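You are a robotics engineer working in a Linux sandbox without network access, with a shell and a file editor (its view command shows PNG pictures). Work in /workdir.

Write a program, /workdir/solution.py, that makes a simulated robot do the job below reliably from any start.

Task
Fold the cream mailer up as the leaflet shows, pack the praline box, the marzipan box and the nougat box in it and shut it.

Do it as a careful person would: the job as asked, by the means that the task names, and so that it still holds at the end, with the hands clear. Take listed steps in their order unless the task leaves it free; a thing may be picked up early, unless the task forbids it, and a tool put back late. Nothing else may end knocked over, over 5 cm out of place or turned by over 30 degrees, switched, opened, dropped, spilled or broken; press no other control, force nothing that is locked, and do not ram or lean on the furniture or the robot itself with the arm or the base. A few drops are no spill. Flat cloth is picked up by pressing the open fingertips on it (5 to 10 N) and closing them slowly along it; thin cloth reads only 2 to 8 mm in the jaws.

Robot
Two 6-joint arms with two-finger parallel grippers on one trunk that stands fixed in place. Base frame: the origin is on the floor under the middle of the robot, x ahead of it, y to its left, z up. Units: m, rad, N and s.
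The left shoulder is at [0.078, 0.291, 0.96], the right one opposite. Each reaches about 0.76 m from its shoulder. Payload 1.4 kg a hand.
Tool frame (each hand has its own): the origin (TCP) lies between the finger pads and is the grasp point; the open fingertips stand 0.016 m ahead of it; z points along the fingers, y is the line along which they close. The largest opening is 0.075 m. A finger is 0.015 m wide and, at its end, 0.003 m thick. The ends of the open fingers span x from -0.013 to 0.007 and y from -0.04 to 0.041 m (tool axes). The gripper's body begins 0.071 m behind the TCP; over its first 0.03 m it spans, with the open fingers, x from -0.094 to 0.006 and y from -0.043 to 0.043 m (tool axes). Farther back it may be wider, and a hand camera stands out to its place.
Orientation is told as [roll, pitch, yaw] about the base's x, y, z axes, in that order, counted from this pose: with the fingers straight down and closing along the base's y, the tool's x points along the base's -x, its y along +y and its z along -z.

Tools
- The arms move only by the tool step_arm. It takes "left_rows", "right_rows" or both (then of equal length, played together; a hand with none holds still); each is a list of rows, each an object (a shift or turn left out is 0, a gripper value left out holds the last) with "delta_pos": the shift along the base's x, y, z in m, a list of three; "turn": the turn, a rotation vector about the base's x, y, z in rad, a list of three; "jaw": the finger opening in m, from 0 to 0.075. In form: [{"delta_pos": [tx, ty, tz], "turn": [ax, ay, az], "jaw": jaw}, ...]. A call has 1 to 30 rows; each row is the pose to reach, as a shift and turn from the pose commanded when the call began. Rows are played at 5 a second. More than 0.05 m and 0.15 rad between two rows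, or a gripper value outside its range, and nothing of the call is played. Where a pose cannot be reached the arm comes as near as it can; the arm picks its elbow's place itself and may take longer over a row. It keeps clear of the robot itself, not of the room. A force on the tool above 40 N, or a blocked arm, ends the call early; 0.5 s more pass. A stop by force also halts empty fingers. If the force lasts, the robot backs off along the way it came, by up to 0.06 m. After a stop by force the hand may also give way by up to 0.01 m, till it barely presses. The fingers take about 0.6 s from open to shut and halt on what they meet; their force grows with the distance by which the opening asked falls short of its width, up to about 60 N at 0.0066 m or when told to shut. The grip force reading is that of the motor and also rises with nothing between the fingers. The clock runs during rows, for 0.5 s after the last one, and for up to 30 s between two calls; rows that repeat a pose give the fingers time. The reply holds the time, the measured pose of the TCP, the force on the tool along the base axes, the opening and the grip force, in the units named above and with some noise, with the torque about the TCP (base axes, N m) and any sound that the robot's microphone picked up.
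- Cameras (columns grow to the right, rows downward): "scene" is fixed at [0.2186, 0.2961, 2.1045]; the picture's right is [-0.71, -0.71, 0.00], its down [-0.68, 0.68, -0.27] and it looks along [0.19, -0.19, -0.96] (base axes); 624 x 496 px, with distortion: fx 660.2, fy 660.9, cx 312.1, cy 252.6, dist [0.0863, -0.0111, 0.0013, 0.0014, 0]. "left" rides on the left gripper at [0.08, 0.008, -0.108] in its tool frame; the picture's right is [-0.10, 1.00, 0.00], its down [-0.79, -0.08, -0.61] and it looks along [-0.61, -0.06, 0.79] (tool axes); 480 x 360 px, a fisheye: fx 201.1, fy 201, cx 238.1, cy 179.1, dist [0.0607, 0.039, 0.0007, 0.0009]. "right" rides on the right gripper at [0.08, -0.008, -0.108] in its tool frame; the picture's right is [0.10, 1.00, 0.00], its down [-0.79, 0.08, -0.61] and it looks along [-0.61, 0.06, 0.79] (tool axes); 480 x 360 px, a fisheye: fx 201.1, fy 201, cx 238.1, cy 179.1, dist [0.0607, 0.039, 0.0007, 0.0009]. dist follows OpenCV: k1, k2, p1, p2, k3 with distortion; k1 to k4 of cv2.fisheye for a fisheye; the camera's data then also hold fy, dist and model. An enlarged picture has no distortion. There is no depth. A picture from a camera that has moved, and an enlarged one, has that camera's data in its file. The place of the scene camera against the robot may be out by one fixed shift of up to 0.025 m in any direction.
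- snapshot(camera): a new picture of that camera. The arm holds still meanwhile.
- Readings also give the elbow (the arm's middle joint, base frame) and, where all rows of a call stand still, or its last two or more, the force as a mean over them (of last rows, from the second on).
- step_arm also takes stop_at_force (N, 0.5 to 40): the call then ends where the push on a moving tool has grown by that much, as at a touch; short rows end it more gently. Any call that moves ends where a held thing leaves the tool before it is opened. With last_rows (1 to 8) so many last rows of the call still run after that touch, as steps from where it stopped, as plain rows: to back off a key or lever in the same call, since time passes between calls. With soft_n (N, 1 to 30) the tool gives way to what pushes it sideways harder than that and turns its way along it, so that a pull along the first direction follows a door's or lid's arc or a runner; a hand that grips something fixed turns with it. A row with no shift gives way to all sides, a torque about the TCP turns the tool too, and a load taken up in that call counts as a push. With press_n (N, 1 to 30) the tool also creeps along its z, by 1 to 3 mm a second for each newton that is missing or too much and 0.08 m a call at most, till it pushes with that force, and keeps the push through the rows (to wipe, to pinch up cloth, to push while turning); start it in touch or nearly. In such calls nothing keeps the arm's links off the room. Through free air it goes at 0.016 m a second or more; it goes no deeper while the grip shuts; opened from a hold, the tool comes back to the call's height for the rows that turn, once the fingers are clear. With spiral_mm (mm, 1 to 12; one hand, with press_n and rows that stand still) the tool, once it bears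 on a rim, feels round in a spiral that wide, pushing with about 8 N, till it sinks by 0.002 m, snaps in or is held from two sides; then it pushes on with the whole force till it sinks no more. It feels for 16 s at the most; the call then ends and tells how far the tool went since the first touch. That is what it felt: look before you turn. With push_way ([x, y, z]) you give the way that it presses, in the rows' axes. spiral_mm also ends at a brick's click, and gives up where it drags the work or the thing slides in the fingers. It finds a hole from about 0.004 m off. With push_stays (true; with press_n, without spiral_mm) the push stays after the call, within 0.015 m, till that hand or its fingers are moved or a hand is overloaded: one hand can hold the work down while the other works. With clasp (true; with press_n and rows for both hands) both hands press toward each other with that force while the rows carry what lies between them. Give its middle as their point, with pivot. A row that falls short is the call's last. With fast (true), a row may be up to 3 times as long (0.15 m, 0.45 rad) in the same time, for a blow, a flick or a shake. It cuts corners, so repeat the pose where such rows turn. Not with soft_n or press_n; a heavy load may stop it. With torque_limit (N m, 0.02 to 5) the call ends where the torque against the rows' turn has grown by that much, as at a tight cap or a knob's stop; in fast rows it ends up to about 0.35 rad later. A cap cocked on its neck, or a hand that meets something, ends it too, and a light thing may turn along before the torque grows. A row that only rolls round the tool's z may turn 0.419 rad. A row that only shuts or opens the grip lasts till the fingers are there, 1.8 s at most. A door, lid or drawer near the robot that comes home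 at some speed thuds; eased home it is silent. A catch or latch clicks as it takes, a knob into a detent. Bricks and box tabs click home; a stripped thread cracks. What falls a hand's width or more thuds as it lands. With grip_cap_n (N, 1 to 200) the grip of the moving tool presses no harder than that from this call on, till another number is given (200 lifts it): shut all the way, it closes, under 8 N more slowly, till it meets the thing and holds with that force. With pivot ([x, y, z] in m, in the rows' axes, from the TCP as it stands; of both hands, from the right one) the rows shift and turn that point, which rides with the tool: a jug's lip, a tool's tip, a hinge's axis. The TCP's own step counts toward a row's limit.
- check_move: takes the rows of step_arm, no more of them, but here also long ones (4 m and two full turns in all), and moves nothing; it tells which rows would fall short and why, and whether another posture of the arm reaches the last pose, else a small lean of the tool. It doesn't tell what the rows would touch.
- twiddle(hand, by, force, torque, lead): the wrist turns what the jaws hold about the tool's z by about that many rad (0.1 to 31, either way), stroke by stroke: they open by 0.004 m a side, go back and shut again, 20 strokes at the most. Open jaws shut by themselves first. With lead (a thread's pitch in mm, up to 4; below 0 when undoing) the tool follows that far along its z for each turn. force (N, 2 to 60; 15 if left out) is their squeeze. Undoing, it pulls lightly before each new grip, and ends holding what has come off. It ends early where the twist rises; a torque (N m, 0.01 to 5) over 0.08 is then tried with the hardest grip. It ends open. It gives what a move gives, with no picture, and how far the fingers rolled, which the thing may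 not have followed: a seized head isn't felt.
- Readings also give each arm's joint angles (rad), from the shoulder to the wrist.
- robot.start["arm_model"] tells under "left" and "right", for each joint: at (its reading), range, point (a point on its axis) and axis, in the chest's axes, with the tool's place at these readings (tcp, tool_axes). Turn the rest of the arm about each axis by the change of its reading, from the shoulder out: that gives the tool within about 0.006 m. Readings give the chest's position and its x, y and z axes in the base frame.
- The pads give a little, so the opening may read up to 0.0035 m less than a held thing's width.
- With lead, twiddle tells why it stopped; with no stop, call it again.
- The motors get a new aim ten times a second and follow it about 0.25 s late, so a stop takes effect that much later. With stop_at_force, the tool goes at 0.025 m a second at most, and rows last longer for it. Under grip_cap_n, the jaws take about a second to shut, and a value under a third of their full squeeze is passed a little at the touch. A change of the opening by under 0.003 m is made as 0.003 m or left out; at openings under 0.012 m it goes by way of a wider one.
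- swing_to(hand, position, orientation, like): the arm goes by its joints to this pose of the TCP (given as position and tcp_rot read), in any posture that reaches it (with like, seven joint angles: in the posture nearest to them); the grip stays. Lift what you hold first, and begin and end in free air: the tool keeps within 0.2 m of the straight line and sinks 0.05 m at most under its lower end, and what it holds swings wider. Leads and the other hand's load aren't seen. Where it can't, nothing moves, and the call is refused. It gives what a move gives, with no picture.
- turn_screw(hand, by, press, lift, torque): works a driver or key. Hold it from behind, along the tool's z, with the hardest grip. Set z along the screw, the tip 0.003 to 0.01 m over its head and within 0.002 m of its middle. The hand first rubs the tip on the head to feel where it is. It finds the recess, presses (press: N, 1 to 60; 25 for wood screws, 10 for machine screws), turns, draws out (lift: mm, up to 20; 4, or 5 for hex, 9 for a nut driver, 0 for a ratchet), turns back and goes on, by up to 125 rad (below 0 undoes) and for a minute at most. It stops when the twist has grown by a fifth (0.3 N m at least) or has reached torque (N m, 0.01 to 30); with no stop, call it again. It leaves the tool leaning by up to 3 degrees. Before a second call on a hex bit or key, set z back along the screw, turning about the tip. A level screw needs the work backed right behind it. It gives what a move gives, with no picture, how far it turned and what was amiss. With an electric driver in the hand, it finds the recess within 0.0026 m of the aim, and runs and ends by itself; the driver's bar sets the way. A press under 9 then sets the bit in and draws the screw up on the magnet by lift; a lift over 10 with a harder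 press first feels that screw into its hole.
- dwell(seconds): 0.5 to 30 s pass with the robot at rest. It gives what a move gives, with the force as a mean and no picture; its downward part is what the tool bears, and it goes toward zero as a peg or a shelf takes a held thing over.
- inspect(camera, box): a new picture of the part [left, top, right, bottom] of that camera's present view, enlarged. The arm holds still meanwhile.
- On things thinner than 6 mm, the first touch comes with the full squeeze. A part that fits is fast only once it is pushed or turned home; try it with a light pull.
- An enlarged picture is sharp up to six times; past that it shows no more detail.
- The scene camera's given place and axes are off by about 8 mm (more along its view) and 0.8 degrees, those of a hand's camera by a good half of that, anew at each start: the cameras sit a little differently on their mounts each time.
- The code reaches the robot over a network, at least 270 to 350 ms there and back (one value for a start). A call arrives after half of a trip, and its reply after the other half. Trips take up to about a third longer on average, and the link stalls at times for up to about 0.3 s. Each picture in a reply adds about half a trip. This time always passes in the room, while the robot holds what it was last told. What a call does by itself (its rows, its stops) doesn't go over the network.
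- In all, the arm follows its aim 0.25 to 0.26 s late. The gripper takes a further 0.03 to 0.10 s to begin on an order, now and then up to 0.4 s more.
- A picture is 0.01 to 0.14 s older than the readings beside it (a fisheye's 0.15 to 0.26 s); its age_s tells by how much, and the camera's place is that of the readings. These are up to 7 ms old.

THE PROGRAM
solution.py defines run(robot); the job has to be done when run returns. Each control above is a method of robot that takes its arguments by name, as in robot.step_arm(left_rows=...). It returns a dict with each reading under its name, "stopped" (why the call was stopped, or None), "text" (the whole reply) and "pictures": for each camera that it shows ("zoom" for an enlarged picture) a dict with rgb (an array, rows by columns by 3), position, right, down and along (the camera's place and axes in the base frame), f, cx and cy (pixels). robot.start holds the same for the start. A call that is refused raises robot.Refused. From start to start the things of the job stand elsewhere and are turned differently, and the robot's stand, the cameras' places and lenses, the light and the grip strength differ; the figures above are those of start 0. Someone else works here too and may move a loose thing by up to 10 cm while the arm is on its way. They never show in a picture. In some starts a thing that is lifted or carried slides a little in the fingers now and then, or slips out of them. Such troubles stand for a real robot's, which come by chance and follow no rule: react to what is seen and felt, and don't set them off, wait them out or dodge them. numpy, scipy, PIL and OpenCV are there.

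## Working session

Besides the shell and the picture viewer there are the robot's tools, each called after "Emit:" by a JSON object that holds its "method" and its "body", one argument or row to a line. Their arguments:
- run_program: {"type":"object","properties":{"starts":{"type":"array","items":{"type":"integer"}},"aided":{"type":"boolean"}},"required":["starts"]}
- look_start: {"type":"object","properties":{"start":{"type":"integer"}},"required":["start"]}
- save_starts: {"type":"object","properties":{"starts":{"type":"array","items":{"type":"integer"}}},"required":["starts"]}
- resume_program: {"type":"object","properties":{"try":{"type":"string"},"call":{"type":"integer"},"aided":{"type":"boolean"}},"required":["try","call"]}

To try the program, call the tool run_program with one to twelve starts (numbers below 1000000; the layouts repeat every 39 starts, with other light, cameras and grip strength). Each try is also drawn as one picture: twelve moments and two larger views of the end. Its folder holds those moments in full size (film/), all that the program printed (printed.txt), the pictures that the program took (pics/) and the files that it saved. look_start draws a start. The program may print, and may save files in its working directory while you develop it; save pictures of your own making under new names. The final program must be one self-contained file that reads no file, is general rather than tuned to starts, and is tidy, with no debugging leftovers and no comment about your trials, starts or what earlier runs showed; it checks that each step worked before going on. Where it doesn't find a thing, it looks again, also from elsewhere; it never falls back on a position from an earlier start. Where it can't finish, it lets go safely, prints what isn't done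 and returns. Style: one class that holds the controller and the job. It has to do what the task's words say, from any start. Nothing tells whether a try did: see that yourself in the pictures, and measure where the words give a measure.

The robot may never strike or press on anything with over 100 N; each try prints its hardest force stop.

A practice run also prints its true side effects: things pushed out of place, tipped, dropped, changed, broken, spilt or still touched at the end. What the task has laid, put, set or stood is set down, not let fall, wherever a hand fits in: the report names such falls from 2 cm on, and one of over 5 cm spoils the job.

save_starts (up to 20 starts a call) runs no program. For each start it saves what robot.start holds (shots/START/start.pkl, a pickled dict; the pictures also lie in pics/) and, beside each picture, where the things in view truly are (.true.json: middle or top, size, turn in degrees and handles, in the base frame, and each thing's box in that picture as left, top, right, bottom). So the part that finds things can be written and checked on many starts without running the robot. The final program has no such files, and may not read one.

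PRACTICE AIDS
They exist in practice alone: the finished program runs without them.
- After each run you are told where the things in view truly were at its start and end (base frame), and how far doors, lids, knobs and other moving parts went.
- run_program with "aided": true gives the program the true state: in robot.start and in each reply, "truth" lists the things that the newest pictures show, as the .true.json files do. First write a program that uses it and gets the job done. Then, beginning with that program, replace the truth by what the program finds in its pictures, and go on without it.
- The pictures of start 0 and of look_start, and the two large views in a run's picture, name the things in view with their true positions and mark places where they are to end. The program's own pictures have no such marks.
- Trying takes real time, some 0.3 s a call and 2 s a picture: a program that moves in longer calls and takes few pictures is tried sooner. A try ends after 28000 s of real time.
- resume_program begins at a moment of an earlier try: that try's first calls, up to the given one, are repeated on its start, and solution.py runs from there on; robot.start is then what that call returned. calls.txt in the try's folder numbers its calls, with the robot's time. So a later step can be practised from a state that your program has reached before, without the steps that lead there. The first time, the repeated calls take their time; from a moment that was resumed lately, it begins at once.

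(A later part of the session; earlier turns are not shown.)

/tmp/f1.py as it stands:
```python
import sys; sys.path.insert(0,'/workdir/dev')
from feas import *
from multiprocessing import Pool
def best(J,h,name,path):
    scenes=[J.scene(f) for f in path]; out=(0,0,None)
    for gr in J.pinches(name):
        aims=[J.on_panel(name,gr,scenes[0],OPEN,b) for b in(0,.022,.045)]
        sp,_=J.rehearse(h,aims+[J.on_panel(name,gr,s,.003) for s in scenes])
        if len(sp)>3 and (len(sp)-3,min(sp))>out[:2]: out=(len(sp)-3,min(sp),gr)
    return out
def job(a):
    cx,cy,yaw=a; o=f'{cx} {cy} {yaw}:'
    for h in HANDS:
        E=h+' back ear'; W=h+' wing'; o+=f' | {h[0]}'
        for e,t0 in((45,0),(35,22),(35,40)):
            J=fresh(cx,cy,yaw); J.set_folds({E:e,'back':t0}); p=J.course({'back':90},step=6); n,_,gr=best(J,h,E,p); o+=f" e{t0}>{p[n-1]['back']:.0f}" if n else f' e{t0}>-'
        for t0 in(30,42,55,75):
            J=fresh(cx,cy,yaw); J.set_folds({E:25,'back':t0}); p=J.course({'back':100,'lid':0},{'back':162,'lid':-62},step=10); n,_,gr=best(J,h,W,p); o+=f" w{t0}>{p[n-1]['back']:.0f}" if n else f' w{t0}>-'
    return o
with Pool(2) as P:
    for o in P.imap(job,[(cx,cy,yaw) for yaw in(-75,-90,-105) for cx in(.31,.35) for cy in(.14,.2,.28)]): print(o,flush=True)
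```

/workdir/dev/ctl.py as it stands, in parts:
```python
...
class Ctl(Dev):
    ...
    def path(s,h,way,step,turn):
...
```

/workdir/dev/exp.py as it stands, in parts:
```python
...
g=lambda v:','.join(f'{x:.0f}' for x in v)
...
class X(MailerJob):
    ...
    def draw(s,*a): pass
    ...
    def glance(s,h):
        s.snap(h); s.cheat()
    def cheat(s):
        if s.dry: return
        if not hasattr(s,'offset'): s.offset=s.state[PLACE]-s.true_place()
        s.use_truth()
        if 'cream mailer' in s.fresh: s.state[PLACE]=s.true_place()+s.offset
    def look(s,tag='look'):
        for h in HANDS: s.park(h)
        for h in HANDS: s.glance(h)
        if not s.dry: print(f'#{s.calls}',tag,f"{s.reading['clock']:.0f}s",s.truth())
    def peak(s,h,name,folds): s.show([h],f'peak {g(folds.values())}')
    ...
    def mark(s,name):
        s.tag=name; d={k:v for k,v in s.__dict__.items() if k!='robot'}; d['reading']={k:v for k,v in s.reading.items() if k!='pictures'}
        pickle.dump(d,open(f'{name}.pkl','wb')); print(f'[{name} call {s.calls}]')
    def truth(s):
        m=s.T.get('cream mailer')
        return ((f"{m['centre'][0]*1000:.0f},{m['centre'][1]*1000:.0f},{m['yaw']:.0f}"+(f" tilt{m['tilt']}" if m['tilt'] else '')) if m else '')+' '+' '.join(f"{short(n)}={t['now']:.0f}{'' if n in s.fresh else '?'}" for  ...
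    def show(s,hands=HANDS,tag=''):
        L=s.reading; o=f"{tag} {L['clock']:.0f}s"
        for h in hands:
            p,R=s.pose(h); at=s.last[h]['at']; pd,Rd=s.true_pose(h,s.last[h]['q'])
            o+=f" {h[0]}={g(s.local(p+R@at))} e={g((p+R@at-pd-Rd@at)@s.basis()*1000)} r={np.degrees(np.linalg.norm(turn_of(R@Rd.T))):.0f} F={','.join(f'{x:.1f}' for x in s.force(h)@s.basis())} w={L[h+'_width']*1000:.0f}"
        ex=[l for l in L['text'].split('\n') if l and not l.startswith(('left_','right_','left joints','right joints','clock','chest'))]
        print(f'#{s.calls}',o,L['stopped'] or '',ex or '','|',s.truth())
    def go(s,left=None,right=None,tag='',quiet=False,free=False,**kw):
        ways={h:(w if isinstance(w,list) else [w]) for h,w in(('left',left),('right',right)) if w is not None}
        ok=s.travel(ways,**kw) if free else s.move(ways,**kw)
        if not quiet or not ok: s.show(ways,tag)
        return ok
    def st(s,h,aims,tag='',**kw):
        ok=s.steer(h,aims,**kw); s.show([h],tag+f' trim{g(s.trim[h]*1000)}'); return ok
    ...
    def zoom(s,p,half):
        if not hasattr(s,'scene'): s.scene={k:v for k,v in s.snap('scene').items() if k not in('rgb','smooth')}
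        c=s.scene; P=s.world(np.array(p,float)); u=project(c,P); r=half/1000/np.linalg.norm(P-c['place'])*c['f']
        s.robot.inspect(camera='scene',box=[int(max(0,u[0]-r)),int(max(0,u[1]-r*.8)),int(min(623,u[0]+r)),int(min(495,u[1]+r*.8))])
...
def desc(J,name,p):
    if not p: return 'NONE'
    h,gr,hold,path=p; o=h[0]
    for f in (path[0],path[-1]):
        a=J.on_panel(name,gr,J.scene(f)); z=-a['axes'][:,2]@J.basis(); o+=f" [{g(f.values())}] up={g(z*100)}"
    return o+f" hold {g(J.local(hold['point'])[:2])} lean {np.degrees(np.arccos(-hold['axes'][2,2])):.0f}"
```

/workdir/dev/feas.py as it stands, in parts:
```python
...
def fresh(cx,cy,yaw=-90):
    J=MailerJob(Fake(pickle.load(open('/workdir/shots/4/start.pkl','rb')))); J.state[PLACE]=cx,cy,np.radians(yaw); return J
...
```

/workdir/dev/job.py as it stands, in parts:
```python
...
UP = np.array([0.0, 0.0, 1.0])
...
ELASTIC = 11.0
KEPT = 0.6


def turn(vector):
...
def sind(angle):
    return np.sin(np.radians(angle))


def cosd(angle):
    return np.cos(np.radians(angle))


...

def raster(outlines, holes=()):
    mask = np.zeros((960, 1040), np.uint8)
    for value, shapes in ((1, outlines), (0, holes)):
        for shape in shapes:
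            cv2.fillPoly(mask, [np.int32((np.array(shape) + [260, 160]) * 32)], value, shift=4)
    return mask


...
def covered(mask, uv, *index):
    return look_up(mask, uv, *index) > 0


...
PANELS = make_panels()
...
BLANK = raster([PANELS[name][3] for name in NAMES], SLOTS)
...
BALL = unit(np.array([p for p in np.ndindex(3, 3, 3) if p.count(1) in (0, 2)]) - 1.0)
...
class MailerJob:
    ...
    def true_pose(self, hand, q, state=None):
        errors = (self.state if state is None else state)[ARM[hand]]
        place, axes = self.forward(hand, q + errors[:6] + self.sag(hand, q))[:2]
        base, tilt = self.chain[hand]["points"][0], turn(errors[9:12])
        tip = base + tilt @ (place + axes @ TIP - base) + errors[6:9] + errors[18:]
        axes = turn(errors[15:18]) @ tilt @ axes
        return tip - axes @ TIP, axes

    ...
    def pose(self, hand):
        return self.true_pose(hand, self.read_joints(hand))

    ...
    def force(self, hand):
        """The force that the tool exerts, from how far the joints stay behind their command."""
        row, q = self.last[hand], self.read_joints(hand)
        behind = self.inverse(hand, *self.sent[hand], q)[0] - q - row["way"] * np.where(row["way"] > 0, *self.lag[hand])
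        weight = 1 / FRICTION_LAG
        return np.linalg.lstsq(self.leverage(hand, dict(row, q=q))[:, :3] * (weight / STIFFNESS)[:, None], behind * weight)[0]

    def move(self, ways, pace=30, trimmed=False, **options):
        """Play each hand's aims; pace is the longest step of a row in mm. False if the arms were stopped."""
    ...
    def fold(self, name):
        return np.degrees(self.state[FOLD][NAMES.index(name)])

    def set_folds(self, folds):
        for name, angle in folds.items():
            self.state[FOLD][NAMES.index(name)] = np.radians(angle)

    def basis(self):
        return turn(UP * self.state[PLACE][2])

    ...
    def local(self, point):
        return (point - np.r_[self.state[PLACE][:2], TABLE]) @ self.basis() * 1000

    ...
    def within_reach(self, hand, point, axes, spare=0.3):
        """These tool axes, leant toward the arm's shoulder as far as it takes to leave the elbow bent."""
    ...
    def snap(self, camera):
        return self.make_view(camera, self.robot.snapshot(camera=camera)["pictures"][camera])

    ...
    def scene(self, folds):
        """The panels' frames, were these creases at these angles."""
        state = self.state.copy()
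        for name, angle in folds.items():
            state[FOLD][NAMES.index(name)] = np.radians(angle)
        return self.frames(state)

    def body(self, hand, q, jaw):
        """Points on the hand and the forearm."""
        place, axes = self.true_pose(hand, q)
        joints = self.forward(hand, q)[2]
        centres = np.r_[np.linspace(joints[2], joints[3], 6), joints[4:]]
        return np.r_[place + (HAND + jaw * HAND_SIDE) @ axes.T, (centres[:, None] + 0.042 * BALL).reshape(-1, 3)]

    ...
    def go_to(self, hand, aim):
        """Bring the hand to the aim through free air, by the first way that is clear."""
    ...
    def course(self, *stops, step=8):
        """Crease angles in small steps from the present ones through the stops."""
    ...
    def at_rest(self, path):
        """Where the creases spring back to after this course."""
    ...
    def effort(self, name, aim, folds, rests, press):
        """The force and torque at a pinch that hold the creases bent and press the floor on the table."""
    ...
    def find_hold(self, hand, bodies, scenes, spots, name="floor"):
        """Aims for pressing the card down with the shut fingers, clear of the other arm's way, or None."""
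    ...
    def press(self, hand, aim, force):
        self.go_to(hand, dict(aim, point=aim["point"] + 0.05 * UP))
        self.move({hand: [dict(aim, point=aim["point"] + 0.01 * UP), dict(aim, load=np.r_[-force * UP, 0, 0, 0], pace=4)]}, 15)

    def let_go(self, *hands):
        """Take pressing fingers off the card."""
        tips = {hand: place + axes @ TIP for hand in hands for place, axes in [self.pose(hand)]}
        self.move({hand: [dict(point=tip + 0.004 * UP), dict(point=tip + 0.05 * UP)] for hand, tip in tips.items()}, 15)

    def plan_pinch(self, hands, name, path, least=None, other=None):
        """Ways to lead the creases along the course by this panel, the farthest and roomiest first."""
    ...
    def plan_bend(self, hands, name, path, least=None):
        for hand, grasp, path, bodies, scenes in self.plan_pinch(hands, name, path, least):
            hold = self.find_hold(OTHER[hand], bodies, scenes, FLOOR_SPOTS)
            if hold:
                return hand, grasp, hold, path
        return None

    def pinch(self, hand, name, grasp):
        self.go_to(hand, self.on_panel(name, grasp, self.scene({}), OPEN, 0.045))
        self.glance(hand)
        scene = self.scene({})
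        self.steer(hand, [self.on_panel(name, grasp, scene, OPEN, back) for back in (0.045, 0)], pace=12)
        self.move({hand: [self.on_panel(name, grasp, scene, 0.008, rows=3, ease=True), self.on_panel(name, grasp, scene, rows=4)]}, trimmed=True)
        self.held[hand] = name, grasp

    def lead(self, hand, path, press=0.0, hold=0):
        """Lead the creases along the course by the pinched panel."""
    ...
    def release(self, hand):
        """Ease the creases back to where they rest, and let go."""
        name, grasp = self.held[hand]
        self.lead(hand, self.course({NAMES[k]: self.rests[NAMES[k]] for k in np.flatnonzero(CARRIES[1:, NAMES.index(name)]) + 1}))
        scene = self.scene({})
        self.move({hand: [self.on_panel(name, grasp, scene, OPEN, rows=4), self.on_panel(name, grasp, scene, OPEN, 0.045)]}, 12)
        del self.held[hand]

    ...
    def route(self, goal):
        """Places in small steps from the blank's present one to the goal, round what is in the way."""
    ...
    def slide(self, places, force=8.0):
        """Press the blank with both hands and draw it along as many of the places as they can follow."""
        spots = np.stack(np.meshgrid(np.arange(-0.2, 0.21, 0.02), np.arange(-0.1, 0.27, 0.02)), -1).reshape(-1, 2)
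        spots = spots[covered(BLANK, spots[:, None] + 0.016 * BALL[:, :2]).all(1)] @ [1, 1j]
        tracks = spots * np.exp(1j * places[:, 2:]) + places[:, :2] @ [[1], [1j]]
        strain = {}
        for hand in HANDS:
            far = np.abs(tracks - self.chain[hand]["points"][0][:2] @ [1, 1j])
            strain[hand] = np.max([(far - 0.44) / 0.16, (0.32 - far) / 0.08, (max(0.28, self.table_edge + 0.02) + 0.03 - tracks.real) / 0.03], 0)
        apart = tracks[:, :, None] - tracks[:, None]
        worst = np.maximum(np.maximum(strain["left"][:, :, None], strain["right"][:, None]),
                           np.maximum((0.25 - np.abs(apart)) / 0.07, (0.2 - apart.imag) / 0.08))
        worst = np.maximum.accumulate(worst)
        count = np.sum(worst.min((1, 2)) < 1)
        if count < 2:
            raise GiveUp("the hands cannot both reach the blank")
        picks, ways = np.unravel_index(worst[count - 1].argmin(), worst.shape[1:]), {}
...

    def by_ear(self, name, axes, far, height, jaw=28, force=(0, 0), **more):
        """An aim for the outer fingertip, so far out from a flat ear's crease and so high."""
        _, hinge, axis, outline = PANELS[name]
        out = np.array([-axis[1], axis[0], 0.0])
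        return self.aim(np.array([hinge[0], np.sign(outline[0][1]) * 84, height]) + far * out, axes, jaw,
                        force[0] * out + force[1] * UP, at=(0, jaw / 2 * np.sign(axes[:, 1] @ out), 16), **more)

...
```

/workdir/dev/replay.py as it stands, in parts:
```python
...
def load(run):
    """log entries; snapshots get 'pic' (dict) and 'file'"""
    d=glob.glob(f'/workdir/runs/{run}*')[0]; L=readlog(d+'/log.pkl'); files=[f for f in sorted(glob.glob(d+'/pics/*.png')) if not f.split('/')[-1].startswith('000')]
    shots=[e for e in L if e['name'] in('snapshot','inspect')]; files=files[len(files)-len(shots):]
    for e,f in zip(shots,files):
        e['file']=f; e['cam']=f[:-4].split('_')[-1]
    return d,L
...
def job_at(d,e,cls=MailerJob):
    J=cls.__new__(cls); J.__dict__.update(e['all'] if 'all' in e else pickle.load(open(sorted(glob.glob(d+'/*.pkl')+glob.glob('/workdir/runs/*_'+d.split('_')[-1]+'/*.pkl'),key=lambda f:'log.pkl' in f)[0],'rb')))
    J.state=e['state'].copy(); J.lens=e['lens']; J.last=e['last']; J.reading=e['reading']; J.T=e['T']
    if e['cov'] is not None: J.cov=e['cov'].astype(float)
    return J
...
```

Emit:
{"method": "resume_program", "body": {
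  "try": "021_start12",
  "call": 19,
  "aided": true
}}

```text
start 12: the program crashed; ended at 263 s after 82 calls; force stops 0; side effects: parcel is still touched; parcel right dust is still touched; picture: runs/036_start12/film.png
truly, at the start (base frame, m): cream mailer middle [0.421, 0.167, 0.721], turned -84.0 degrees; praline box middle [0.623, -0.085, 0.739], turned -102.0 degrees; cream mailer inside top [0.425, 0.168, 0.723], turned -84.0 degrees; marzipan box middle [0.607, -0.161, 0.738], turned -102.0 degrees; nougat box middle [0.59, -0.237, 0.738], turned -102.0 degrees; cream mailer front wall middle [0.336, 0.158, 0.721], turned to 0.0 degrees (shut 90.0, open 0.0); cream mailer right front ear middle [0.348, 0.05, 0.721], turned to -0.0 degrees (shut 90.0, open 0.0); cream mailer right outer wall middle [0.433, 0.048, 0.721], turned to -0.0 degrees (shut 90.0, open 0.0); cream mailer left front ear middle [0.326, 0.267, 0.721], turned to -0.0 degrees (shut 90.0, open 0.0); cream mailer right wall top middle [0.437, 0.013, 0.721], turned to 0.0 degrees (shut 90.0, open 0.0); cream mailer right inner wall middle [0.441, -0.021, 0.721], turned to 0.0 degrees (shut 90.0, open 0.0); cream mailer left outer wall middle [0.408, 0.287, 0.721], turned to -0.0 degrees (shut 90.0, open 0.0); cream mailer back wall middle [0.506, 0.176, 0.721], turned to -0.0 degrees (shut 90.0, open 0.0); cream mailer right back ear middle [0.516, 0.068, 0.721], turned to 0.0 degrees (shut 90.0, open 0.0); cream mailer left wall top middle [0.405, 0.321, 0.721], turned to 0.0 degrees (shut 90.0, open 0.0); cream mailer left back ear middle [0.493, 0.284, 0.721], turned to 0.0 degrees (shut 90.0, open 0.0)
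truly, at the end (base frame, m): cream mailer middle [0.341, 0.215, 0.723], turned -97.0 degrees; praline box middle [0.623, -0.085, 0.739], turned -102.0 degrees; cream mailer inside top [0.345, 0.214, 0.725], turned -97.0 degrees; marzipan box middle [0.607, -0.161, 0.738], turned -102.0 degrees; nougat box middle [0.59, -0.237, 0.738], turned -102.0 degrees; cream mailer right lid wing middle [0.359, 0.111, 0.836], turned to 10.2 degrees (shut 90.0, open 0.0); cream mailer front wall middle [0.257, 0.225, 0.722], turned to 1.0 degrees (shut 90.0, open 0.0); cream mailer back wall middle [0.392, 0.208, 0.756], turned to 94.0 degrees (shut 90.0, open 0.0); cream mailer left outer wall middle [0.356, 0.334, 0.724], turned to -0.0 degrees (shut 90.0, open 0.0); cream mailer left front ear middle [0.272, 0.333, 0.723], turned to 0.0 degrees (shut 90.0, open 0.0); cream mailer right back ear middle [0.366, 0.106, 0.752], turned to 33.6 degrees (shut 90.0, open 0.0); cream mailer lid middle [0.375, 0.209, 0.838], turned to 9.8 degrees (shut 90.0, open 0.0); cream mailer left back ear middle [0.406, 0.316, 0.755], turned to 0.0 degrees (shut 90.0, open 0.0); cream mailer tuck flap middle [0.355, 0.211, 0.915], turned to -1.1 degrees (shut 90.0, open 0.0); cream mailer right outer wall middle [0.326, 0.095, 0.722], turned to 0.3 degrees (shut 90.0, open 0.0); cream mailer left wall top middle [0.361, 0.368, 0.724], turned to -0.0 degrees (shut 90.0, open 0.0)
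truly, parts that move: cream mailer front wall turns from 90 (shut) to 0 (open) degrees: 0 at the start, 0 to 1.5 on the way, 1 at the end; cream mailer right front ear turns from 90 (shut) to 0 (open) degrees: -0 at the start, -0 to -0 on the way, 0 at the end; cream mailer right outer wall turns from 90 (shut) to 0 (open) degrees: -0 at the start, -0 to 0.5 on the way, 0.3 at the end; cream mailer left front ear turns from 90 (shut) to 0 (open) degrees: -0 at the start, -0 to -0 on the way, 0 at the end; cream mailer right wall top turns from 90 (shut) to 0 (open) degrees: 0 at the start, -0.1 to 0.3 on the way, 0.3 at the end; cream mailer right inner wall turns from 90 (shut) to 0 (open) degrees: 0 at the start, 0 to 0.1 on the way, 0.1 at the end; cream mailer left outer wall turns from 90 (shut) to 0 (open) degrees: -0 at the start, -0 to -0 on the way, -0 at the end; cream mailer back wall turns from 90 (shut) to 0 (open) degrees: -0 at the start, -0 to 94.7 on the way, 94 at the end
trim-6,-2,13,-4,-10,-8 152s r=140,84,9 e=-2,0,1 r=0 F=0.0,0.1,-0.5 w=50   | 362,197,-102 RBE=24
#62 up 156s r=101,86,29 e=13,2,2 r=2 F=-2.9,0.4,-3.7 w=50   | 362,197,-102 RBE=70
#68 look 173s 362,197,-102 RBE=34
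[ear call 68]
r [0,34] up=80,26,55 [60,34] up=80,-34,50 hold 0,0 lean 0
#76 peak 60,34 201s r=115,56,40 e=2,0,-1 r=1 F=-2.6,1.0,-3.7 w=2   | 362,197,-102 BW=59 RBE=35
#83 look 219s 362,197,-102 BW=28? RBE=34
[s0 call 83]
r [29,0] up=97,23,13 [162,-62] up=97,-4,25 hold -30,-42 lean 22
#89  242s l=-31,-56,3 e=-1,-14,-1 r=2 F=2.1,4.3,-17.9 w=0 r=113,175,67 e=-1,0,0 r=0 F=-0.0,0.1,0.8 w=2   | 362,197,-102 BW=28 RBE=34
[wing call 89]
#90 46,0 ff -1,-4,-1 244s r=113,146,102 e=-1,-3,2 r=1 F=-0.4,-4.2,-1.7 w=2   | 362,197,-102 BW=46 RBE=34
#92 70,0 ff -2,-5,-3 248s r=114,94,131 e=-0,-7,1 r=2 F=-1.1,-5.7,-3.6 w=2   | 362,197,-102 BW=72 RBE=34
#94 94,0 ff -2,-5,-5 252s r=115,38,136 e=1,-7,-2 r=2 F=-1.5,-5.3,-5.9 w=2   | 362,197,-102 BW=94 RBE=34
#96 117,-17 ff -2,-4,-8 255s r=115,22,131 e=2,9,1 r=2 F=-0.6,-7.4,-9.1 w=2   | 362,197,-102 BW=95 RBE=34 L=8 RLW=4
#98 139,-39 ff 0,0,0 258s r=114,27,141 e=-0,0,0 r=0 F=0.0,0.0,0.0 w=2 stopped in row 7 (right hand): the arm was blocked; the commanded pose is now the measured one ['stops so far: 1', 'stopped in row 7 (right hand): the arm was blocked; the commanded pose is now the measured one'] | 367,198,-100 tilt4 FW=2 BW=93 RBE=34 L=9 RLW=9
#100 162,-62 ff 0,0,0 263s r=102,6,136 e=0,-0,0 r=0 F=0.0,0.0,0.0 w=2 stopped in row 12 (right hand): the arm was blocked; the commanded pose is now the measured one ['stops so far: 2', 'stopped in row 12 (right hand): the arm was blocked; the commanded pose is now the measured one'] | 341,215,-97 tilt2 BW=94 RBE=34 L=10 RLW=10
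Traceback (most recent call last):
  File "solution.py", line 33, in run
    J.draw(); J.zoom((0,40,50),200)
              ~~~~~~^^^^^^^^^^^^^^^
  File "/workdir/dev/exp.py", line 74, in zoom
    c=s.scene; P=s.world(np.array(p,float)); u=project(c,P); r=half/1000/np.linalg.norm(P-c['place'])*c['f']
                                               ~~~~~~~^^^^^
  File "/workdir/dev/job.py", line 154, in project
    local = (points - view["place"]) @ view["axes"]
                      ~~~~^^^^^^^^^
TypeError: 'method' object is not subscriptable
```

```bash
cd /workdir; head -12 runs/036_start12/printed.txt | cut -c1-220; sed -i "s/if not hasattr(s,'scene'): s.scene=/if not hasattr(s,'cam'): s.cam=/; s/c=s.scene; P=/c=s.cam; P=/" dev/exp.py; python3 dev/log.py 036 89 101 r | cut -c1-150
```

```text
to go -68,32,-21 9
#28 look 67s 377,191,-97 
to go -24,8,-8 4
#37 look 92s 366,196,-101 
to go -13,3,-4 3
#46 look 118s 362,197,-102 
[placed call 46]
[-60.  84.   4.] 0.0
#52 peak 15 137s r=133,83,16 e=-2,-1,2 r=0 F=-8.1,0.3,-0.0 w=29   | 362,197,-102 RBE=14
#53 peak 28 139s r=129,83,27 e=-2,-1,1 r=0 F=-8.0,0.3,-2.6 w=29   | 362,197,-102 RBE=28
#54 peak 43 140s r=121,82,37 e=-3,-2,2 r=0 F=-7.0,0.4,-4.2 w=29   | 362,197,-102 RBE=46
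#55 peak 44 142s r=120,82,37 e=7,-2,-7 r=2 F=-6.1,0.1,-5.4 w=29   | 362,197,-102 RBE=46
89  r=113,175,67 aim=114,175,66 F=[-1.4 -0.1 -1. ] w=2 362,197,-102 BW=28 RBE=34
90  r=113,146,102 aim=114,149,100 F=[-1.  -4.5 -0.6] w=2 362,197,-102 BW=46 RBE=34
92  r=114,94,131 aim=114,101,130 F=[-1.8 -5.8 -2.5] w=2 362,197,-102 BW=72 RBE=34
94  r=115,38,136 aim=114,44,138 F=[-1.7 -5.4 -4.7] w=2 362,197,-102 BW=94 RBE=34
96  r=115,22,131 aim=114,13,130 F=[ -3.5  -6.7 -10.3] w=2 362,197,-102 BW=95 RBE=34 L=8 RLW=4
98  r=114,27,141 aim=114,-7,115 F=[ -9.1  -5.6 -17. ] w=2 367,198,-100 tilt4 FW=2 BW=93 RBE=34 L=9 RLW=9
100  r=102,6,136 aim=114,-19,93 F=[ -4.8  -2.8 -19.3] w=2 341,215,-97 tilt2 BW=94 RBE=34 L=10 RLW=10
```

View /workdir/runs/036_start12/film.png

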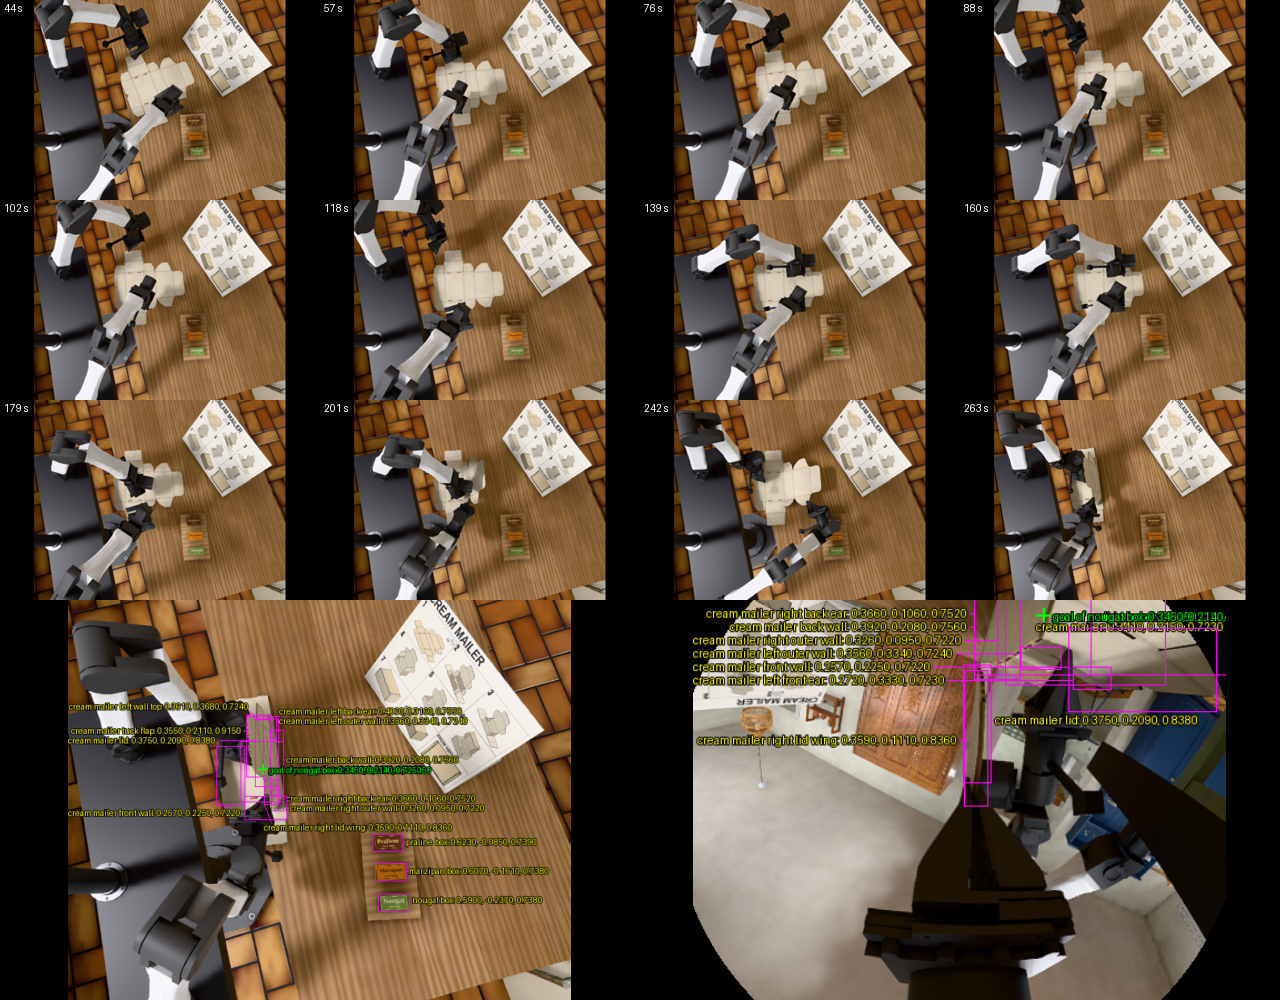

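```bash
cd /workdir
python3 - <<'E'
import sys; sys.path.insert(0,'/workdir/dev')
from replay import *
d,L=load('036')
for e in L:
    if e['name']=='step_arm' and 20<=e['call']<=44:
        J=job_at(d,e,X); J.reading=dict(J.reading,**e['reply']); o=''
        for h in HANDS:
            p,R=J.pose(h); pd,Rd=J.true_pose(h,e['last'][h]['q']); o+=f" {h[0]}={g((p+R@TIP)*1000-[0,0,720])} aim={g((pd+Rd@TIP)*1000-[0,0,720])}"
        m=[t for t in e['reply'].get('truth',[]) if t['name']=='cream mailer']
        print(e['call'],o,m and (m[0]['centre'][:2],m[0]['yaw']))
E
```

```text
20  l=401,338,120 aim=402,337,120 r=452,10,44 aim=453,11,44 ([0.421, 0.167], -84.0)
21  l=364,304,44 aim=365,304,44 r=452,10,44 aim=453,11,44 ([0.421, 0.167], -84.0)
22  l=363,305,4 aim=365,304,4 r=448,7,2 aim=453,11,4 ([0.421, 0.167], -84.0)
23  l=349,347,5 aim=348,346,4 r=330,43,3 aim=328,40,4 ([0.377, 0.191], -97.0)
24  l=348,348,53 aim=349,347,55 r=329,43,49 aim=330,43,53 ([0.377, 0.191], -97.0)
25  l=320,391,119 aim=320,390,120 r=329,43,50 aim=330,43,53 ([0.377, 0.191], -97.0)
26  l=319,391,119 aim=320,390,120 r=320,10,120 aim=320,10,120 ([0.377, 0.191], -97.0)
29  l=378,393,43 aim=380,393,44 r=320,10,120 aim=320,10,120 ([0.377, 0.191], -97.0)
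30  l=379,393,43 aim=380,393,44 r=376,50,44 aim=376,51,44 ([0.377, 0.191], -97.0)
31  l=376,393,4 aim=380,393,4 r=372,46,2 aim=376,51,4 ([0.377, 0.191], -97.0)
32  l=378,399,4 aim=382,398,4 r=338,57,3 aim=333,59,4 ([0.366, 0.196], -101.0)
33  l=377,401,54 aim=378,399,54 r=338,55,49 aim=338,57,53 ([0.366, 0.196], -101.0)
34  l=321,390,121 aim=320,390,120 r=339,55,50 aim=338,57,53 ([0.366, 0.196], -101.0)
35  l=321,390,121 aim=320,390,120 r=319,9,121 aim=320,10,120 ([0.366, 0.196], -101.0)
38  l=382,397,44 aim=383,397,44 r=319,9,121 aim=320,10,120 ([0.366, 0.196], -101.0)
39  l=383,397,44 aim=383,397,44 r=374,51,43 aim=374,52,44 ([0.366, 0.196], -101.0)
40  l=379,397,4 aim=383,397,4 r=370,48,2 aim=374,52,4 ([0.366, 0.196], -101.0)
41  l=379,399,5 aim=382,398,4 r=359,51,3 aim=352,54,4 ([0.362, 0.197], -102.0)
42  l=377,402,53 aim=379,399,55 r=359,50,50 aim=359,51,53 ([0.362, 0.197], -102.0)
43  l=320,390,121 aim=320,390,120 r=359,50,50 aim=359,51,53 ([0.362, 0.197], -102.0)
44  l=320,390,121 aim=320,390,120 r=320,10,119 aim=320,10,120 ([0.362, 0.197], -102.0)
```

```bash
cd /workdir; python3 - <<'E'
s=open('dev/job.py').read()
a=s.index("    def by_ear(")
s=s[:a]+'''    def by_flap(self, name, axes, far, height, jaw=28, force=(0, 0), **more):
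        """An aim for the outer fingertip, so far out from a flat flap's crease and so high."""
        _, hinge, axis, _ = PANELS[name]
        out = np.array([-axis[1], axis[0], 0.0])
        return self.aim(np.array([hinge[0], outer_edge(name)[1], height]) + far * out, axes, jaw,
                        force[0] * out + force[1] * UP, at=(0, jaw / 2 * np.sign(axes[:, 1] @ out), 16), **more)

    def lift_by_edge(self, hand, name, axes, push):
        """Press one fingertip against a flat flap's cut edge and raise the flap by friction."""
        reach = outer_edge(name)[0]
        self.move({hand: [self.by_flap(name, axes, reach + 7, 25), self.by_flap(name, axes, reach + 7, 0, force=(0, -3), pace=5),
                          self.by_flap(name, axes, reach + 7, 0, force=(0, -3), rows=2),
                          self.by_flap(name, axes, reach, 0, force=(-push, -4), rows=5)]})
        hinge, out, angle, extra = self.by_flap(name, axes, 0, 1.5), self.basis() @ (-PANELS[name][2][1], 0, 0), 0, push / 5
        for _ in range(9):
            goal, way = angle + 14, angle + 7
            aim = self.by_flap(name, axes, reach * cosd(goal), 1 + reach * sind(goal), rows=3, force=(
                -push * cosd(way) - extra * sind(way), -push * sind(way) + extra * cosd(way)))
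            self.move({hand: [aim]})
            place, rot = self.pose(hand)
            offset = (place + rot @ aim["at"] - hinge["point"]) * 1000
            angle = np.degrees(np.arctan2(offset[2] - 2, offset @ out))
            extra = np.clip(extra + (goal - angle - 3) / 10, 0, push * 0.6)
            self.peak(hand, name, {name: angle})
            if angle > 43 or np.hypot(offset[2], offset @ out) < reach - 9:
                break
        self.move({hand: [self.by_flap(name, axes, (reach + 3) * cosd(angle), (reach + 3) * sind(angle), rows=3),
                          self.by_flap(name, axes, reach + 8, 35)]}, 10)

    def tip_up_aims(self, name, axes, last=6):
        """Aims that get one finger under a slightly raised flap and push it up."""
        reach = outer_edge(name)[0]
        return [self.by_flap(name, axes, far, height, 50, pace=6) for far, height in
                ((reach + 8, 30), (reach + 5, 8), (38, 14), (21, 23), (last, 27), (40, 22), (50, 25), (55, 70))]
'''
s=s.replace('''def raster(outlines''','''def outer_edge(name):
    """How far a side flap's outer edge lies from its crease, and the v of that edge's middle."""
    outline = np.abs(PANELS[name][3])[:, 0]
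    return outline.max() - abs(PANELS[name][1][0]), np.array(PANELS[name][3])[outline == outline.max(), 1].mean()


def raster(outlines''')
s=s.replace('''        tracks = spots * np.exp(1j * places[:, 2:]) + places[:, :2] @ [[1], [1j]]
''','''        turns, middles = np.exp(1j * places[:, 2:]), places[:, :2] @ [[1], [1j]]
        tracks = spots * turns + middles
        tracks += SLIP * (tracks - tracks[0])
        under = (tracks - middles) / turns
        astray = ~covered(BLANK, np.stack([under.real, under.imag], -1)[:, :, None] + 0.01 * BALL[:, :2]).all(-1)
''').replace('''(max(0.28, self.table_edge + 0.02) + 0.03 - tracks.real) / 0.03], 0)''','''astray * 2.0,
                                   (max(0.28, self.table_edge + 0.02) + 0.03 - tracks.real) / 0.03], 0)''').replace("KEPT = 0.6\n","KEPT = 0.6\nSLIP = 0.45\n")
open('dev/job.py','w').write(s)
E
cat > solution.py <<'E'
import sys, re; sys.path.insert(0,'/workdir/dev')
from exp import *
def run(robot):
    J=X(robot,('036',46)); A=J.attitude; E='right wing'; J.cheat()
    ax=J.within_reach('right',(140,181,0),A(0,14,-10)); W=J.tip_up_aims(E,ax); print(g(-100*ax[:,2]))
    B=[J.body('right',J.reach('right',a['point']-a['axes']@a['at'],a['axes'],J.chain['right']['rest']),.05) for a in W]
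    H=J.find_hold('left',B,[J.scene({})],[(-50,181),(-35,181),(-65,181)],'lid'); print(J.local(H['point']),np.degrees(np.arccos(-H['axes'][2,2])))
    J.press('left',H,24); J.go_to('right',J.by_flap(E,ax,63,25)); J.glance('right')
    for push in(13,17):
        J.lift_by_edge('right',E,ax,push); J.glance('right'); print(J.truth())
        if J.dry or J.fold(E)>14: break
    else: return
    W=J.tip_up_aims(E,ax,-6); J.st('right',W[:2],'low'); J.go(None,W[2:5],trimmed=True,tag='up'); J.go(None,W[5:],quiet=True)
    if J.dry: J.set_folds({E:40}); J.rests[E]=40
    J.let_go('left'); J.look(); J.mark('wing')
    path=J.course({'back':35,'lid':0,E:20},{'back':70,E:0},{'back':100},{'back':162,'lid':-62},step=6)
    p=J.plan_bend(['right'],E,path); print(desc(J,E,p))
    if not p: return
    h,gr,H,path=p
    J.press('left',H,12); J.pinch(h,E,gr); J.show(); J.mark('pinched')
    for i in range(0,len(path),4):
        ok=J.lead(h,path[i:i+4],5); J.show([h],g(path[i:i+4][-1].values())+' ff '+g(J.last[h]['load'][:3]@J.basis())); J.snap('left')
        if not ok: return
    J.draw(); J.zoom((0,40,50),200)
    J.release(h); J.let_go('left'); J.look(); J.mark('back')
E
time python3 dev/dry.py 12
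```

```text
24,-17,96Traceback (most recent call last):
  File "/workdir/dev/dry.py", line 90, in <module>
    runpy.run_path('/workdir/solution.py')['run'](F); print('dry time',round(F.clock))
    ~~~~~~~~~~~~~~~~~~~~~~~~~~~~~~~~~~~~~~~~~~~~~^^^
  File "/workdir/solution.py", line 6, in run
    B=[J.body('right',J.reach('right',a['point']-a['axes']@a['at'],a['axes'],J.chain['right']['rest']),.05) for a in W]
                      ~~~~~~~^^^^^^^^^^^^^^^^^^^^^^^^^^^^^^^^^^^^^^^^^^^^^^^^^^^^^^^^^^^^^^^^^^^^^^^^^
  File "/workdir/dev/job.py", line 316, in reach
    raise GiveUp(f"the {hand} hand cannot reach {np.round(place, 3)} {np.round(q, 2)}")
job.GiveUp: the right hand cannot reach [0.5 0.1 0.8] [0.6 1.6 0.1 1.1 1.5 0.8]

real	0m0.697s
user	0m0.767s
sys	0m0.091s
```

```bash
cd /workdir; sed -i "s/J.within_reach('right',(140,181,0)/J.within_reach('right',(92,181,25)/" solution.py; time python3 dev/dry.py 12
```

```text
27,-19,94Traceback (most recent call last):
  File "/workdir/dev/dry.py", line 90, in <module>
    runpy.run_path('/workdir/solution.py')['run'](F); print('dry time',round(F.clock))
    ~~~~~~~~~~~~~~~~~~~~~~~~~~~~~~~~~~~~~~~~~~~~~^^^
  File "/workdir/solution.py", line 6, in run
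    B=[J.body('right',J.reach('right',a['point']-a['axes']@a['at'],a['axes'],J.chain['right']['rest']),.05) for a in W]
                      ~~~~~~~^^^^^^^^^^^^^^^^^^^^^^^^^^^^^^^^^^^^^^^^^^^^^^^^^^^^^^^^^^^^^^^^^^^^^^^^^
  File "/workdir/dev/job.py", line 316, in reach
    raise GiveUp(f"the {hand} hand cannot reach {np.round(place, 3)} {np.round(q, 2)}")
job.GiveUp: the right hand cannot reach [0.5 0.1 0.8] [ 0.6  1.7 -0.1  1.2  1.5  0.8]

real	0m0.509s
user	0m0.621s
sys	0m0.088s
```

```bash
cd /workdir; python3 - <<'E'
s=open('solution.py').read()
s=s.replace("ax=J.within_reach('right',(92,181,25),A(0,14,-10)); W=J.tip_up_aims(E,ax); print(g(-100*ax[:,2]))","ax=J.within_reach('right',(100,181,30),A(0,10,-14),.2); ax2=J.within_reach('right',(50,181,30),A(0,14,-10),.2); W=J.tip_up_aims(E,ax2); print(g(-100*ax[:,2]),g(-100*ax2[:,2]))").replace("J.tip_up_aims(E,ax,-6)","J.tip_up_aims(E,ax2,-6)")
open('solution.py','w').write(s)
E
time python3 dev/dry.py 12
```

```text
17,-24,96 35,-25,90
[-50. 181.   4.] 11.999999999999988
362,197,-102 
   run:13 (13 rows) right joint2 -3@13
[wing] 56s
NONE
dry time 56
real	0m3.877s
user	0m3.988s
sys	0m0.078s
```

```bash
cd /workdir; cat > /tmp/f2.py <<'E'
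import sys; sys.path.insert(0,'/workdir/dev')
from feas import *
from multiprocessing import Pool
exec(open('/tmp/f1.py').read().split('def job')[0])
def job(a):
    cx,cy,yaw=a; o=f'{cx} {cy} {yaw}:'; h='right'; E='right wing'
    for e,e1,e2 in((30,25,0),(40,20,0),(40,40,10),(50,30,0),(50,50,20),(65,50,20)):
        J=fresh(cx,cy,yaw); J.set_folds({E:e}); p=J.course({'back':35,'lid':0,E:e1},{'back':70,E:e2},{'back':100,E:0},{'back':162,'lid':-62},step=8); n,sp,gr=best(J,h,E,p); o+=f" e{e},{e1}>{p[n-1]['back']:.0f}(a{np.degrees(np.arctan2(-gr[1][1,2],-gr[1][0,2])):.0f},{gr[1][1,0]:.0f},{sp:.0f})" if n else f' e{e}>-'
    return o
with Pool(2) as P:
    for o in P.imap(job,[(cx,cy,yaw) for yaw in(-102,-110,-120) for cx in(.32,.36) for cy in(.2,.27)]): print(o,flush=True)
E
time OMP_NUM_THREADS=1 python3 /tmp/f2.py
```

```text
0.32 0.2 -102: e30,25>162(a15,-1,0) e40,20>162(a15,-1,4) e40,40>162(a15,-1,4) e50,30>162(a15,-1,4) e50,50>162(a15,-1,4) e65,50>70(a-0,-1,2)
0.32 0.27 -102: e30,25>162(a15,-1,0) e40,20>162(a15,-1,7) e40,40>162(a15,-1,7) e50,30>131(a15,-1,4) e50,50>131(a15,-1,4) e65,50>63(a-0,-1,7)
0.36 0.2 -102: e30,25>162(a15,-1,0) e40,20>154(a15,-1,5) e40,40>154(a15,-1,5) e50,30>131(a15,-1,4) e50,50>131(a15,-1,4) e65,50>70(a-0,-1,4)
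0.36 0.27 -102: e30,25>154(a15,-1,0) e40,20>92(a-0,-1,2) e40,40>92(a-0,-1,1) e50,30>92(a-0,-1,2) e50,50>85(a-0,-1,3) e65,50>56(a-15,-1,6)
0.32 0.2 -110: e30,25>162(a15,-1,0) e40,20>162(a15,-1,1) e40,40>162(a15,-1,1) e50,30>162(a30,-1,11) e50,50>162(a30,-1,11) e65,50>162(a15,-1,1)
0.32 0.27 -110: e30,25>162(a15,-1,0) e40,20>162(a15,-1,4) e40,40>162(a15,-1,4) e50,30>162(a30,-1,10) e50,50>162(a30,-1,10) e65,50>131(a15,-1,4)
0.36 0.2 -110: e30,25>162(a15,-1,0) e40,20>162(a15,-1,7) e40,40>162(a15,-1,7) e50,30>162(a15,-1,7) e50,50>162(a15,-1,7) e65,50>131(a15,-1,4)
0.36 0.27 -110: e30,25>162(a15,-1,0) e40,20>162(a15,-1,7) e40,40>162(a15,-1,7) e50,30>154(a15,-1,5) e50,50>154(a15,-1,5) e65,50>70(a-0,-1,8)
0.32 0.2 -120: e30,25>131(a15,-1,0) e40,20>131(a15,-1,0) e40,40>131(a15,-1,0) e50,30>131(a15,-1,0) e50,50>131(a15,-1,0) e65,50>131(a15,-1,0)
0.32 0.27 -120: e30,25>131(a15,-1,0) e40,20>131(a15,-1,0) e40,40>131(a15,-1,0) e50,30>131(a15,-1,0) e50,50>131(a15,-1,0) e65,50>131(a15,-1,0)
0.36 0.2 -120: e30,25>162(a15,-1,0) e40,20>162(a15,-1,4) e40,40>162(a15,-1,4) e50,30>162(a30,-1,11) e50,50>162(a30,-1,11) e65,50>162(a30,-1,12)
0.36 0.27 -120: e30,25>162(a15,-1,0) e40,20>162(a15,-1,4) e40,40>162(a15,-1,4) e50,30>162(a30,-1,11) e50,50>162(a30,-1,11) e65,50>162(a15,-1,4)
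real	0m14.754s
user	0m28.268s
sys	0m0.140s
```

```bash
cd /workdir; sed -i "s/p=J.plan_bend(\['right'\],E,path)/p=J.plan_bend(['right'],E,path,least=22)/; s/J.tip_up_aims(E,ax2,-6)/J.tip_up_aims(E,ax2,6)/" solution.py; time python3 dev/dry.py 12
```

```text
17,-24,96 35,-25,90
[-50. 181.   4.] 11.999999999999988
362,197,-102 
[wing] 55s
NONE
dry time 55
real	0m3.948s
user	0m4.027s
sys	0m0.107s
```

```bash
cd /workdir; cat > /tmp/f3.py <<'E'
import sys; sys.path.insert(0,'/workdir/dev')
from feas import *
import time
J=fresh(.36,.2,-102); E='right wing'
J.set_folds({E:40}); J.rests.update({E:40})
p=J.course({'back':35,'lid':0,E:20},{'back':70,E:0},{'back':100},{'back':162,'lid':-62},step=6); print(len(p),J.at_rest(p)); t=time.time()
for h,gr,path,B,S in J.plan_pinch(['right'],'right wing',p,15):
        print(len(path),g(gr[0]*1000),g(gr[1][:,2]*100),g(gr[1][:,0]*100),round(time.time()-t,1)); H=J.find_hold('left',B,S,FLOOR_SPOTS); print(H and g(J.local(H['point'])),round(time.time()-t,1))
E
python3 /tmp/f3.py
```

```text
29 {'back': np.float64(90.6), 'lid': np.float64(-30.599999999999998), 'right wing': np.float64(22.6)}
28 114,171,0 -97,-26,0 26,-97,0 0.3
-30,-42,4 1.7
24 107,150,0 -97,-26,0 26,-97,0 1.7
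-60,-42,4 3.6
```

```bash
cd /workdir; cp solution.py /tmp/sol.py; sed -i "s/^    p=J.plan_bend/    print(J.state[PLACE]*1000,[(len(x[2]),g(x[1][0]*1000),g(x[1][1][:,2]*100)) for x in J.plan_pinch(['right'],E,path,3)])\n&/" solution.py; python3 dev/dry.py 12; cp /tmp/sol.py solution.py
```

```text
17,-24,96 35,-25,90
[-50. 181.   4.] 11.999999999999988
362,197,-102 
[wing] 55s
[  359.    198.1 -1788.6] [(11, '113,169,0', '-100,0,0'), (7, '114,186,0', '-97,26,0'), (7, '112,167,0', '-97,26,0'), (5, '115,185,0', '-87,50,0'), (4, '109,166,0', '-87,50,0')]
NONE
dry time 55
```

```bash
cd /workdir; cat > /tmp/f2.py <<'E'
import sys; sys.path.insert(0,'/workdir/dev')
from feas import *
from multiprocessing import Pool
exec(open('/tmp/f1.py').read().split('def job')[0])
S=pickle.load(open('/workdir/runs/021_start12/cal.pkl','rb'))['state']
def job(a):
    cy,yaw=a; o=f'{cy} {yaw}:'; h='right'; E='right wing'
    for cx in(.30,.32,.34,.36,.38):
        o+=f' |{cx}'
        for sg in(1,-1):
            J=fresh(cx,cy,yaw); J.state[:42]=sg*S[:42]; J.set_folds({E:45}); p=J.course({'back':35,'lid':0,E:30},{'back':70,E:10},{'back':100,E:0},{'back':162,'lid':-62},step=12); n,sp,gr=best(J,h,E,p); o+=f" {p[n-1]['back']:.0f}/{sp:.0f}" if n else ' -'
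    return o
print((S[21:27]*57.3).round(1))
with Pool(2) as P:
    for o in P.imap(job,[(cy,yaw) for cy in(.14,.2,.27) for yaw in(-106,-112,-118,-124)]): print(o,flush=True)
E
time OMP_NUM_THREADS=1 python3 /tmp/f2.py
```

```text
[-0.1 -0.   1.4  1.2  0.9  1.1]
0.14 -106: |0.3 162/5 162/5 |0.32 162/4 162/4 |0.34 141/4 152/1 |0.36 152/3 162/1 |0.38 162/3 152/4
0.14 -112: |0.3 131/4 131/4 |0.32 162/5 162/5 |0.34 162/5 162/5 |0.36 162/4 162/4 |0.38 162/1 162/0
0.14 -118: |0.3 110/0 100/4 |0.32 121/4 131/0 |0.34 162/3 162/3 |0.36 162/5 162/5 |0.38 162/5 162/5
0.14 -124: |0.3 58/5 58/5 |0.32 100/3 100/0 |0.34 131/2 131/2 |0.36 152/2 152/2 |0.38 162/5 162/5
0.2 -106: |0.3 162/5 162/5 |0.32 162/4 162/4 |0.34 162/4 162/7 |0.36 162/7 162/10 |0.38 152/8 152/8
0.2 -112: |0.3 131/4 131/4 |0.32 162/5 162/5 |0.34 162/5 162/5 |0.36 162/5 162/7 |0.38 162/8 162/10
0.2 -118: |0.3 110/6 110/6 |0.32 131/6 131/6 |0.34 162/3 162/3 |0.36 162/5 162/5 |0.38 162/7 162/10
0.2 -124: |0.3 58/5 58/5 |0.32 110/1 110/1 |0.34 131/4 131/2 |0.36 152/9 152/7 |0.38 162/5 162/5
0.27 -106: |0.3 162/4 162/4 |0.32 162/8 162/10 |0.34 162/10 152/8 |0.36 152/3 131/4 |0.38 90/0 100/1
0.27 -112: |0.3 131/5 131/5 |0.32 162/5 162/5 |0.34 162/5 162/5 |0.36 162/10 162/10 |0.38 162/10 162/10
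0.27 -118: |0.3 110/6 110/6 |0.32 131/8 131/6 |0.34 162/3 162/3 |0.36 162/6 162/5 |0.38 162/10 162/10
0.27 -124: |0.3 58/5 58/5 |0.32 110/1 110/1 |0.34 131/4 131/2 |0.36 152/9 152/8 |0.38 162/6 162/5
real	0m23.225s
user	0m44.358s
sys	0m0.146s
```

```bash
cd /workdir; python3 - <<'E'
s=open('solution.py').read()
s=s.replace("J.cheat()\n","""J.cheat()
    goal=np.array([.356,.2,np.radians(-113)])
    for i in range(2):
        R=J.route(goal); err=(R[-1]-R[0])*[1000,1000,57.3]; print('to go',g(err),len(R))
        if np.hypot(*err[:2])<10 and abs(err[2])<3: break
        J.slide(R); J.look()
    J.mark('placed')
""",1).replace("J.course({'back':35,'lid':0,E:20},{'back':70,E:0},{'back':100}","J.course({'back':35,'lid':0,E:25},{'back':70,E:5},{'back':100,E:0}")
open('solution.py','w').write(s)
E
time python3 dev/dry.py 12
```

```text
to go -3,2,-11 4
to go 0,0,0 2
[placed] 26s
17,-24,96 24,-17,96
[-50. 181.   4.] 11.999999999999988
362,197,-102 
[wing] 80s
r [-0,0,40] up=74,26,62 [134,-34,0] up=97,-4,25 hold -30,-22 lean 22
[pinched] 98s
[back] 140s
dry time 140
real	0m10.001s
user	0m10.069s
sys	0m0.108s
```

```bash
cd /workdir; sed -i "s/{'back':162,'lid':-62}/{'back':162,'lid':-62,E:-15}/" solution.py; time python3 dev/dry.py 12
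```

```text
to go -3,2,-11 4
to go 0,0,0 2
[placed] 26s
17,-24,96 24,-17,96
[-50. 181.   4.] 11.999999999999988
362,197,-102 
[wing] 80s
r [-0,0,40] up=74,26,62 [139,-39,-10] up=95,11,28 hold 0,-42 lean 22
[pinched] 98s
[back] 143s
dry time 143
real	0m10.361s
user	0m10.446s
sys	0m0.108s
```

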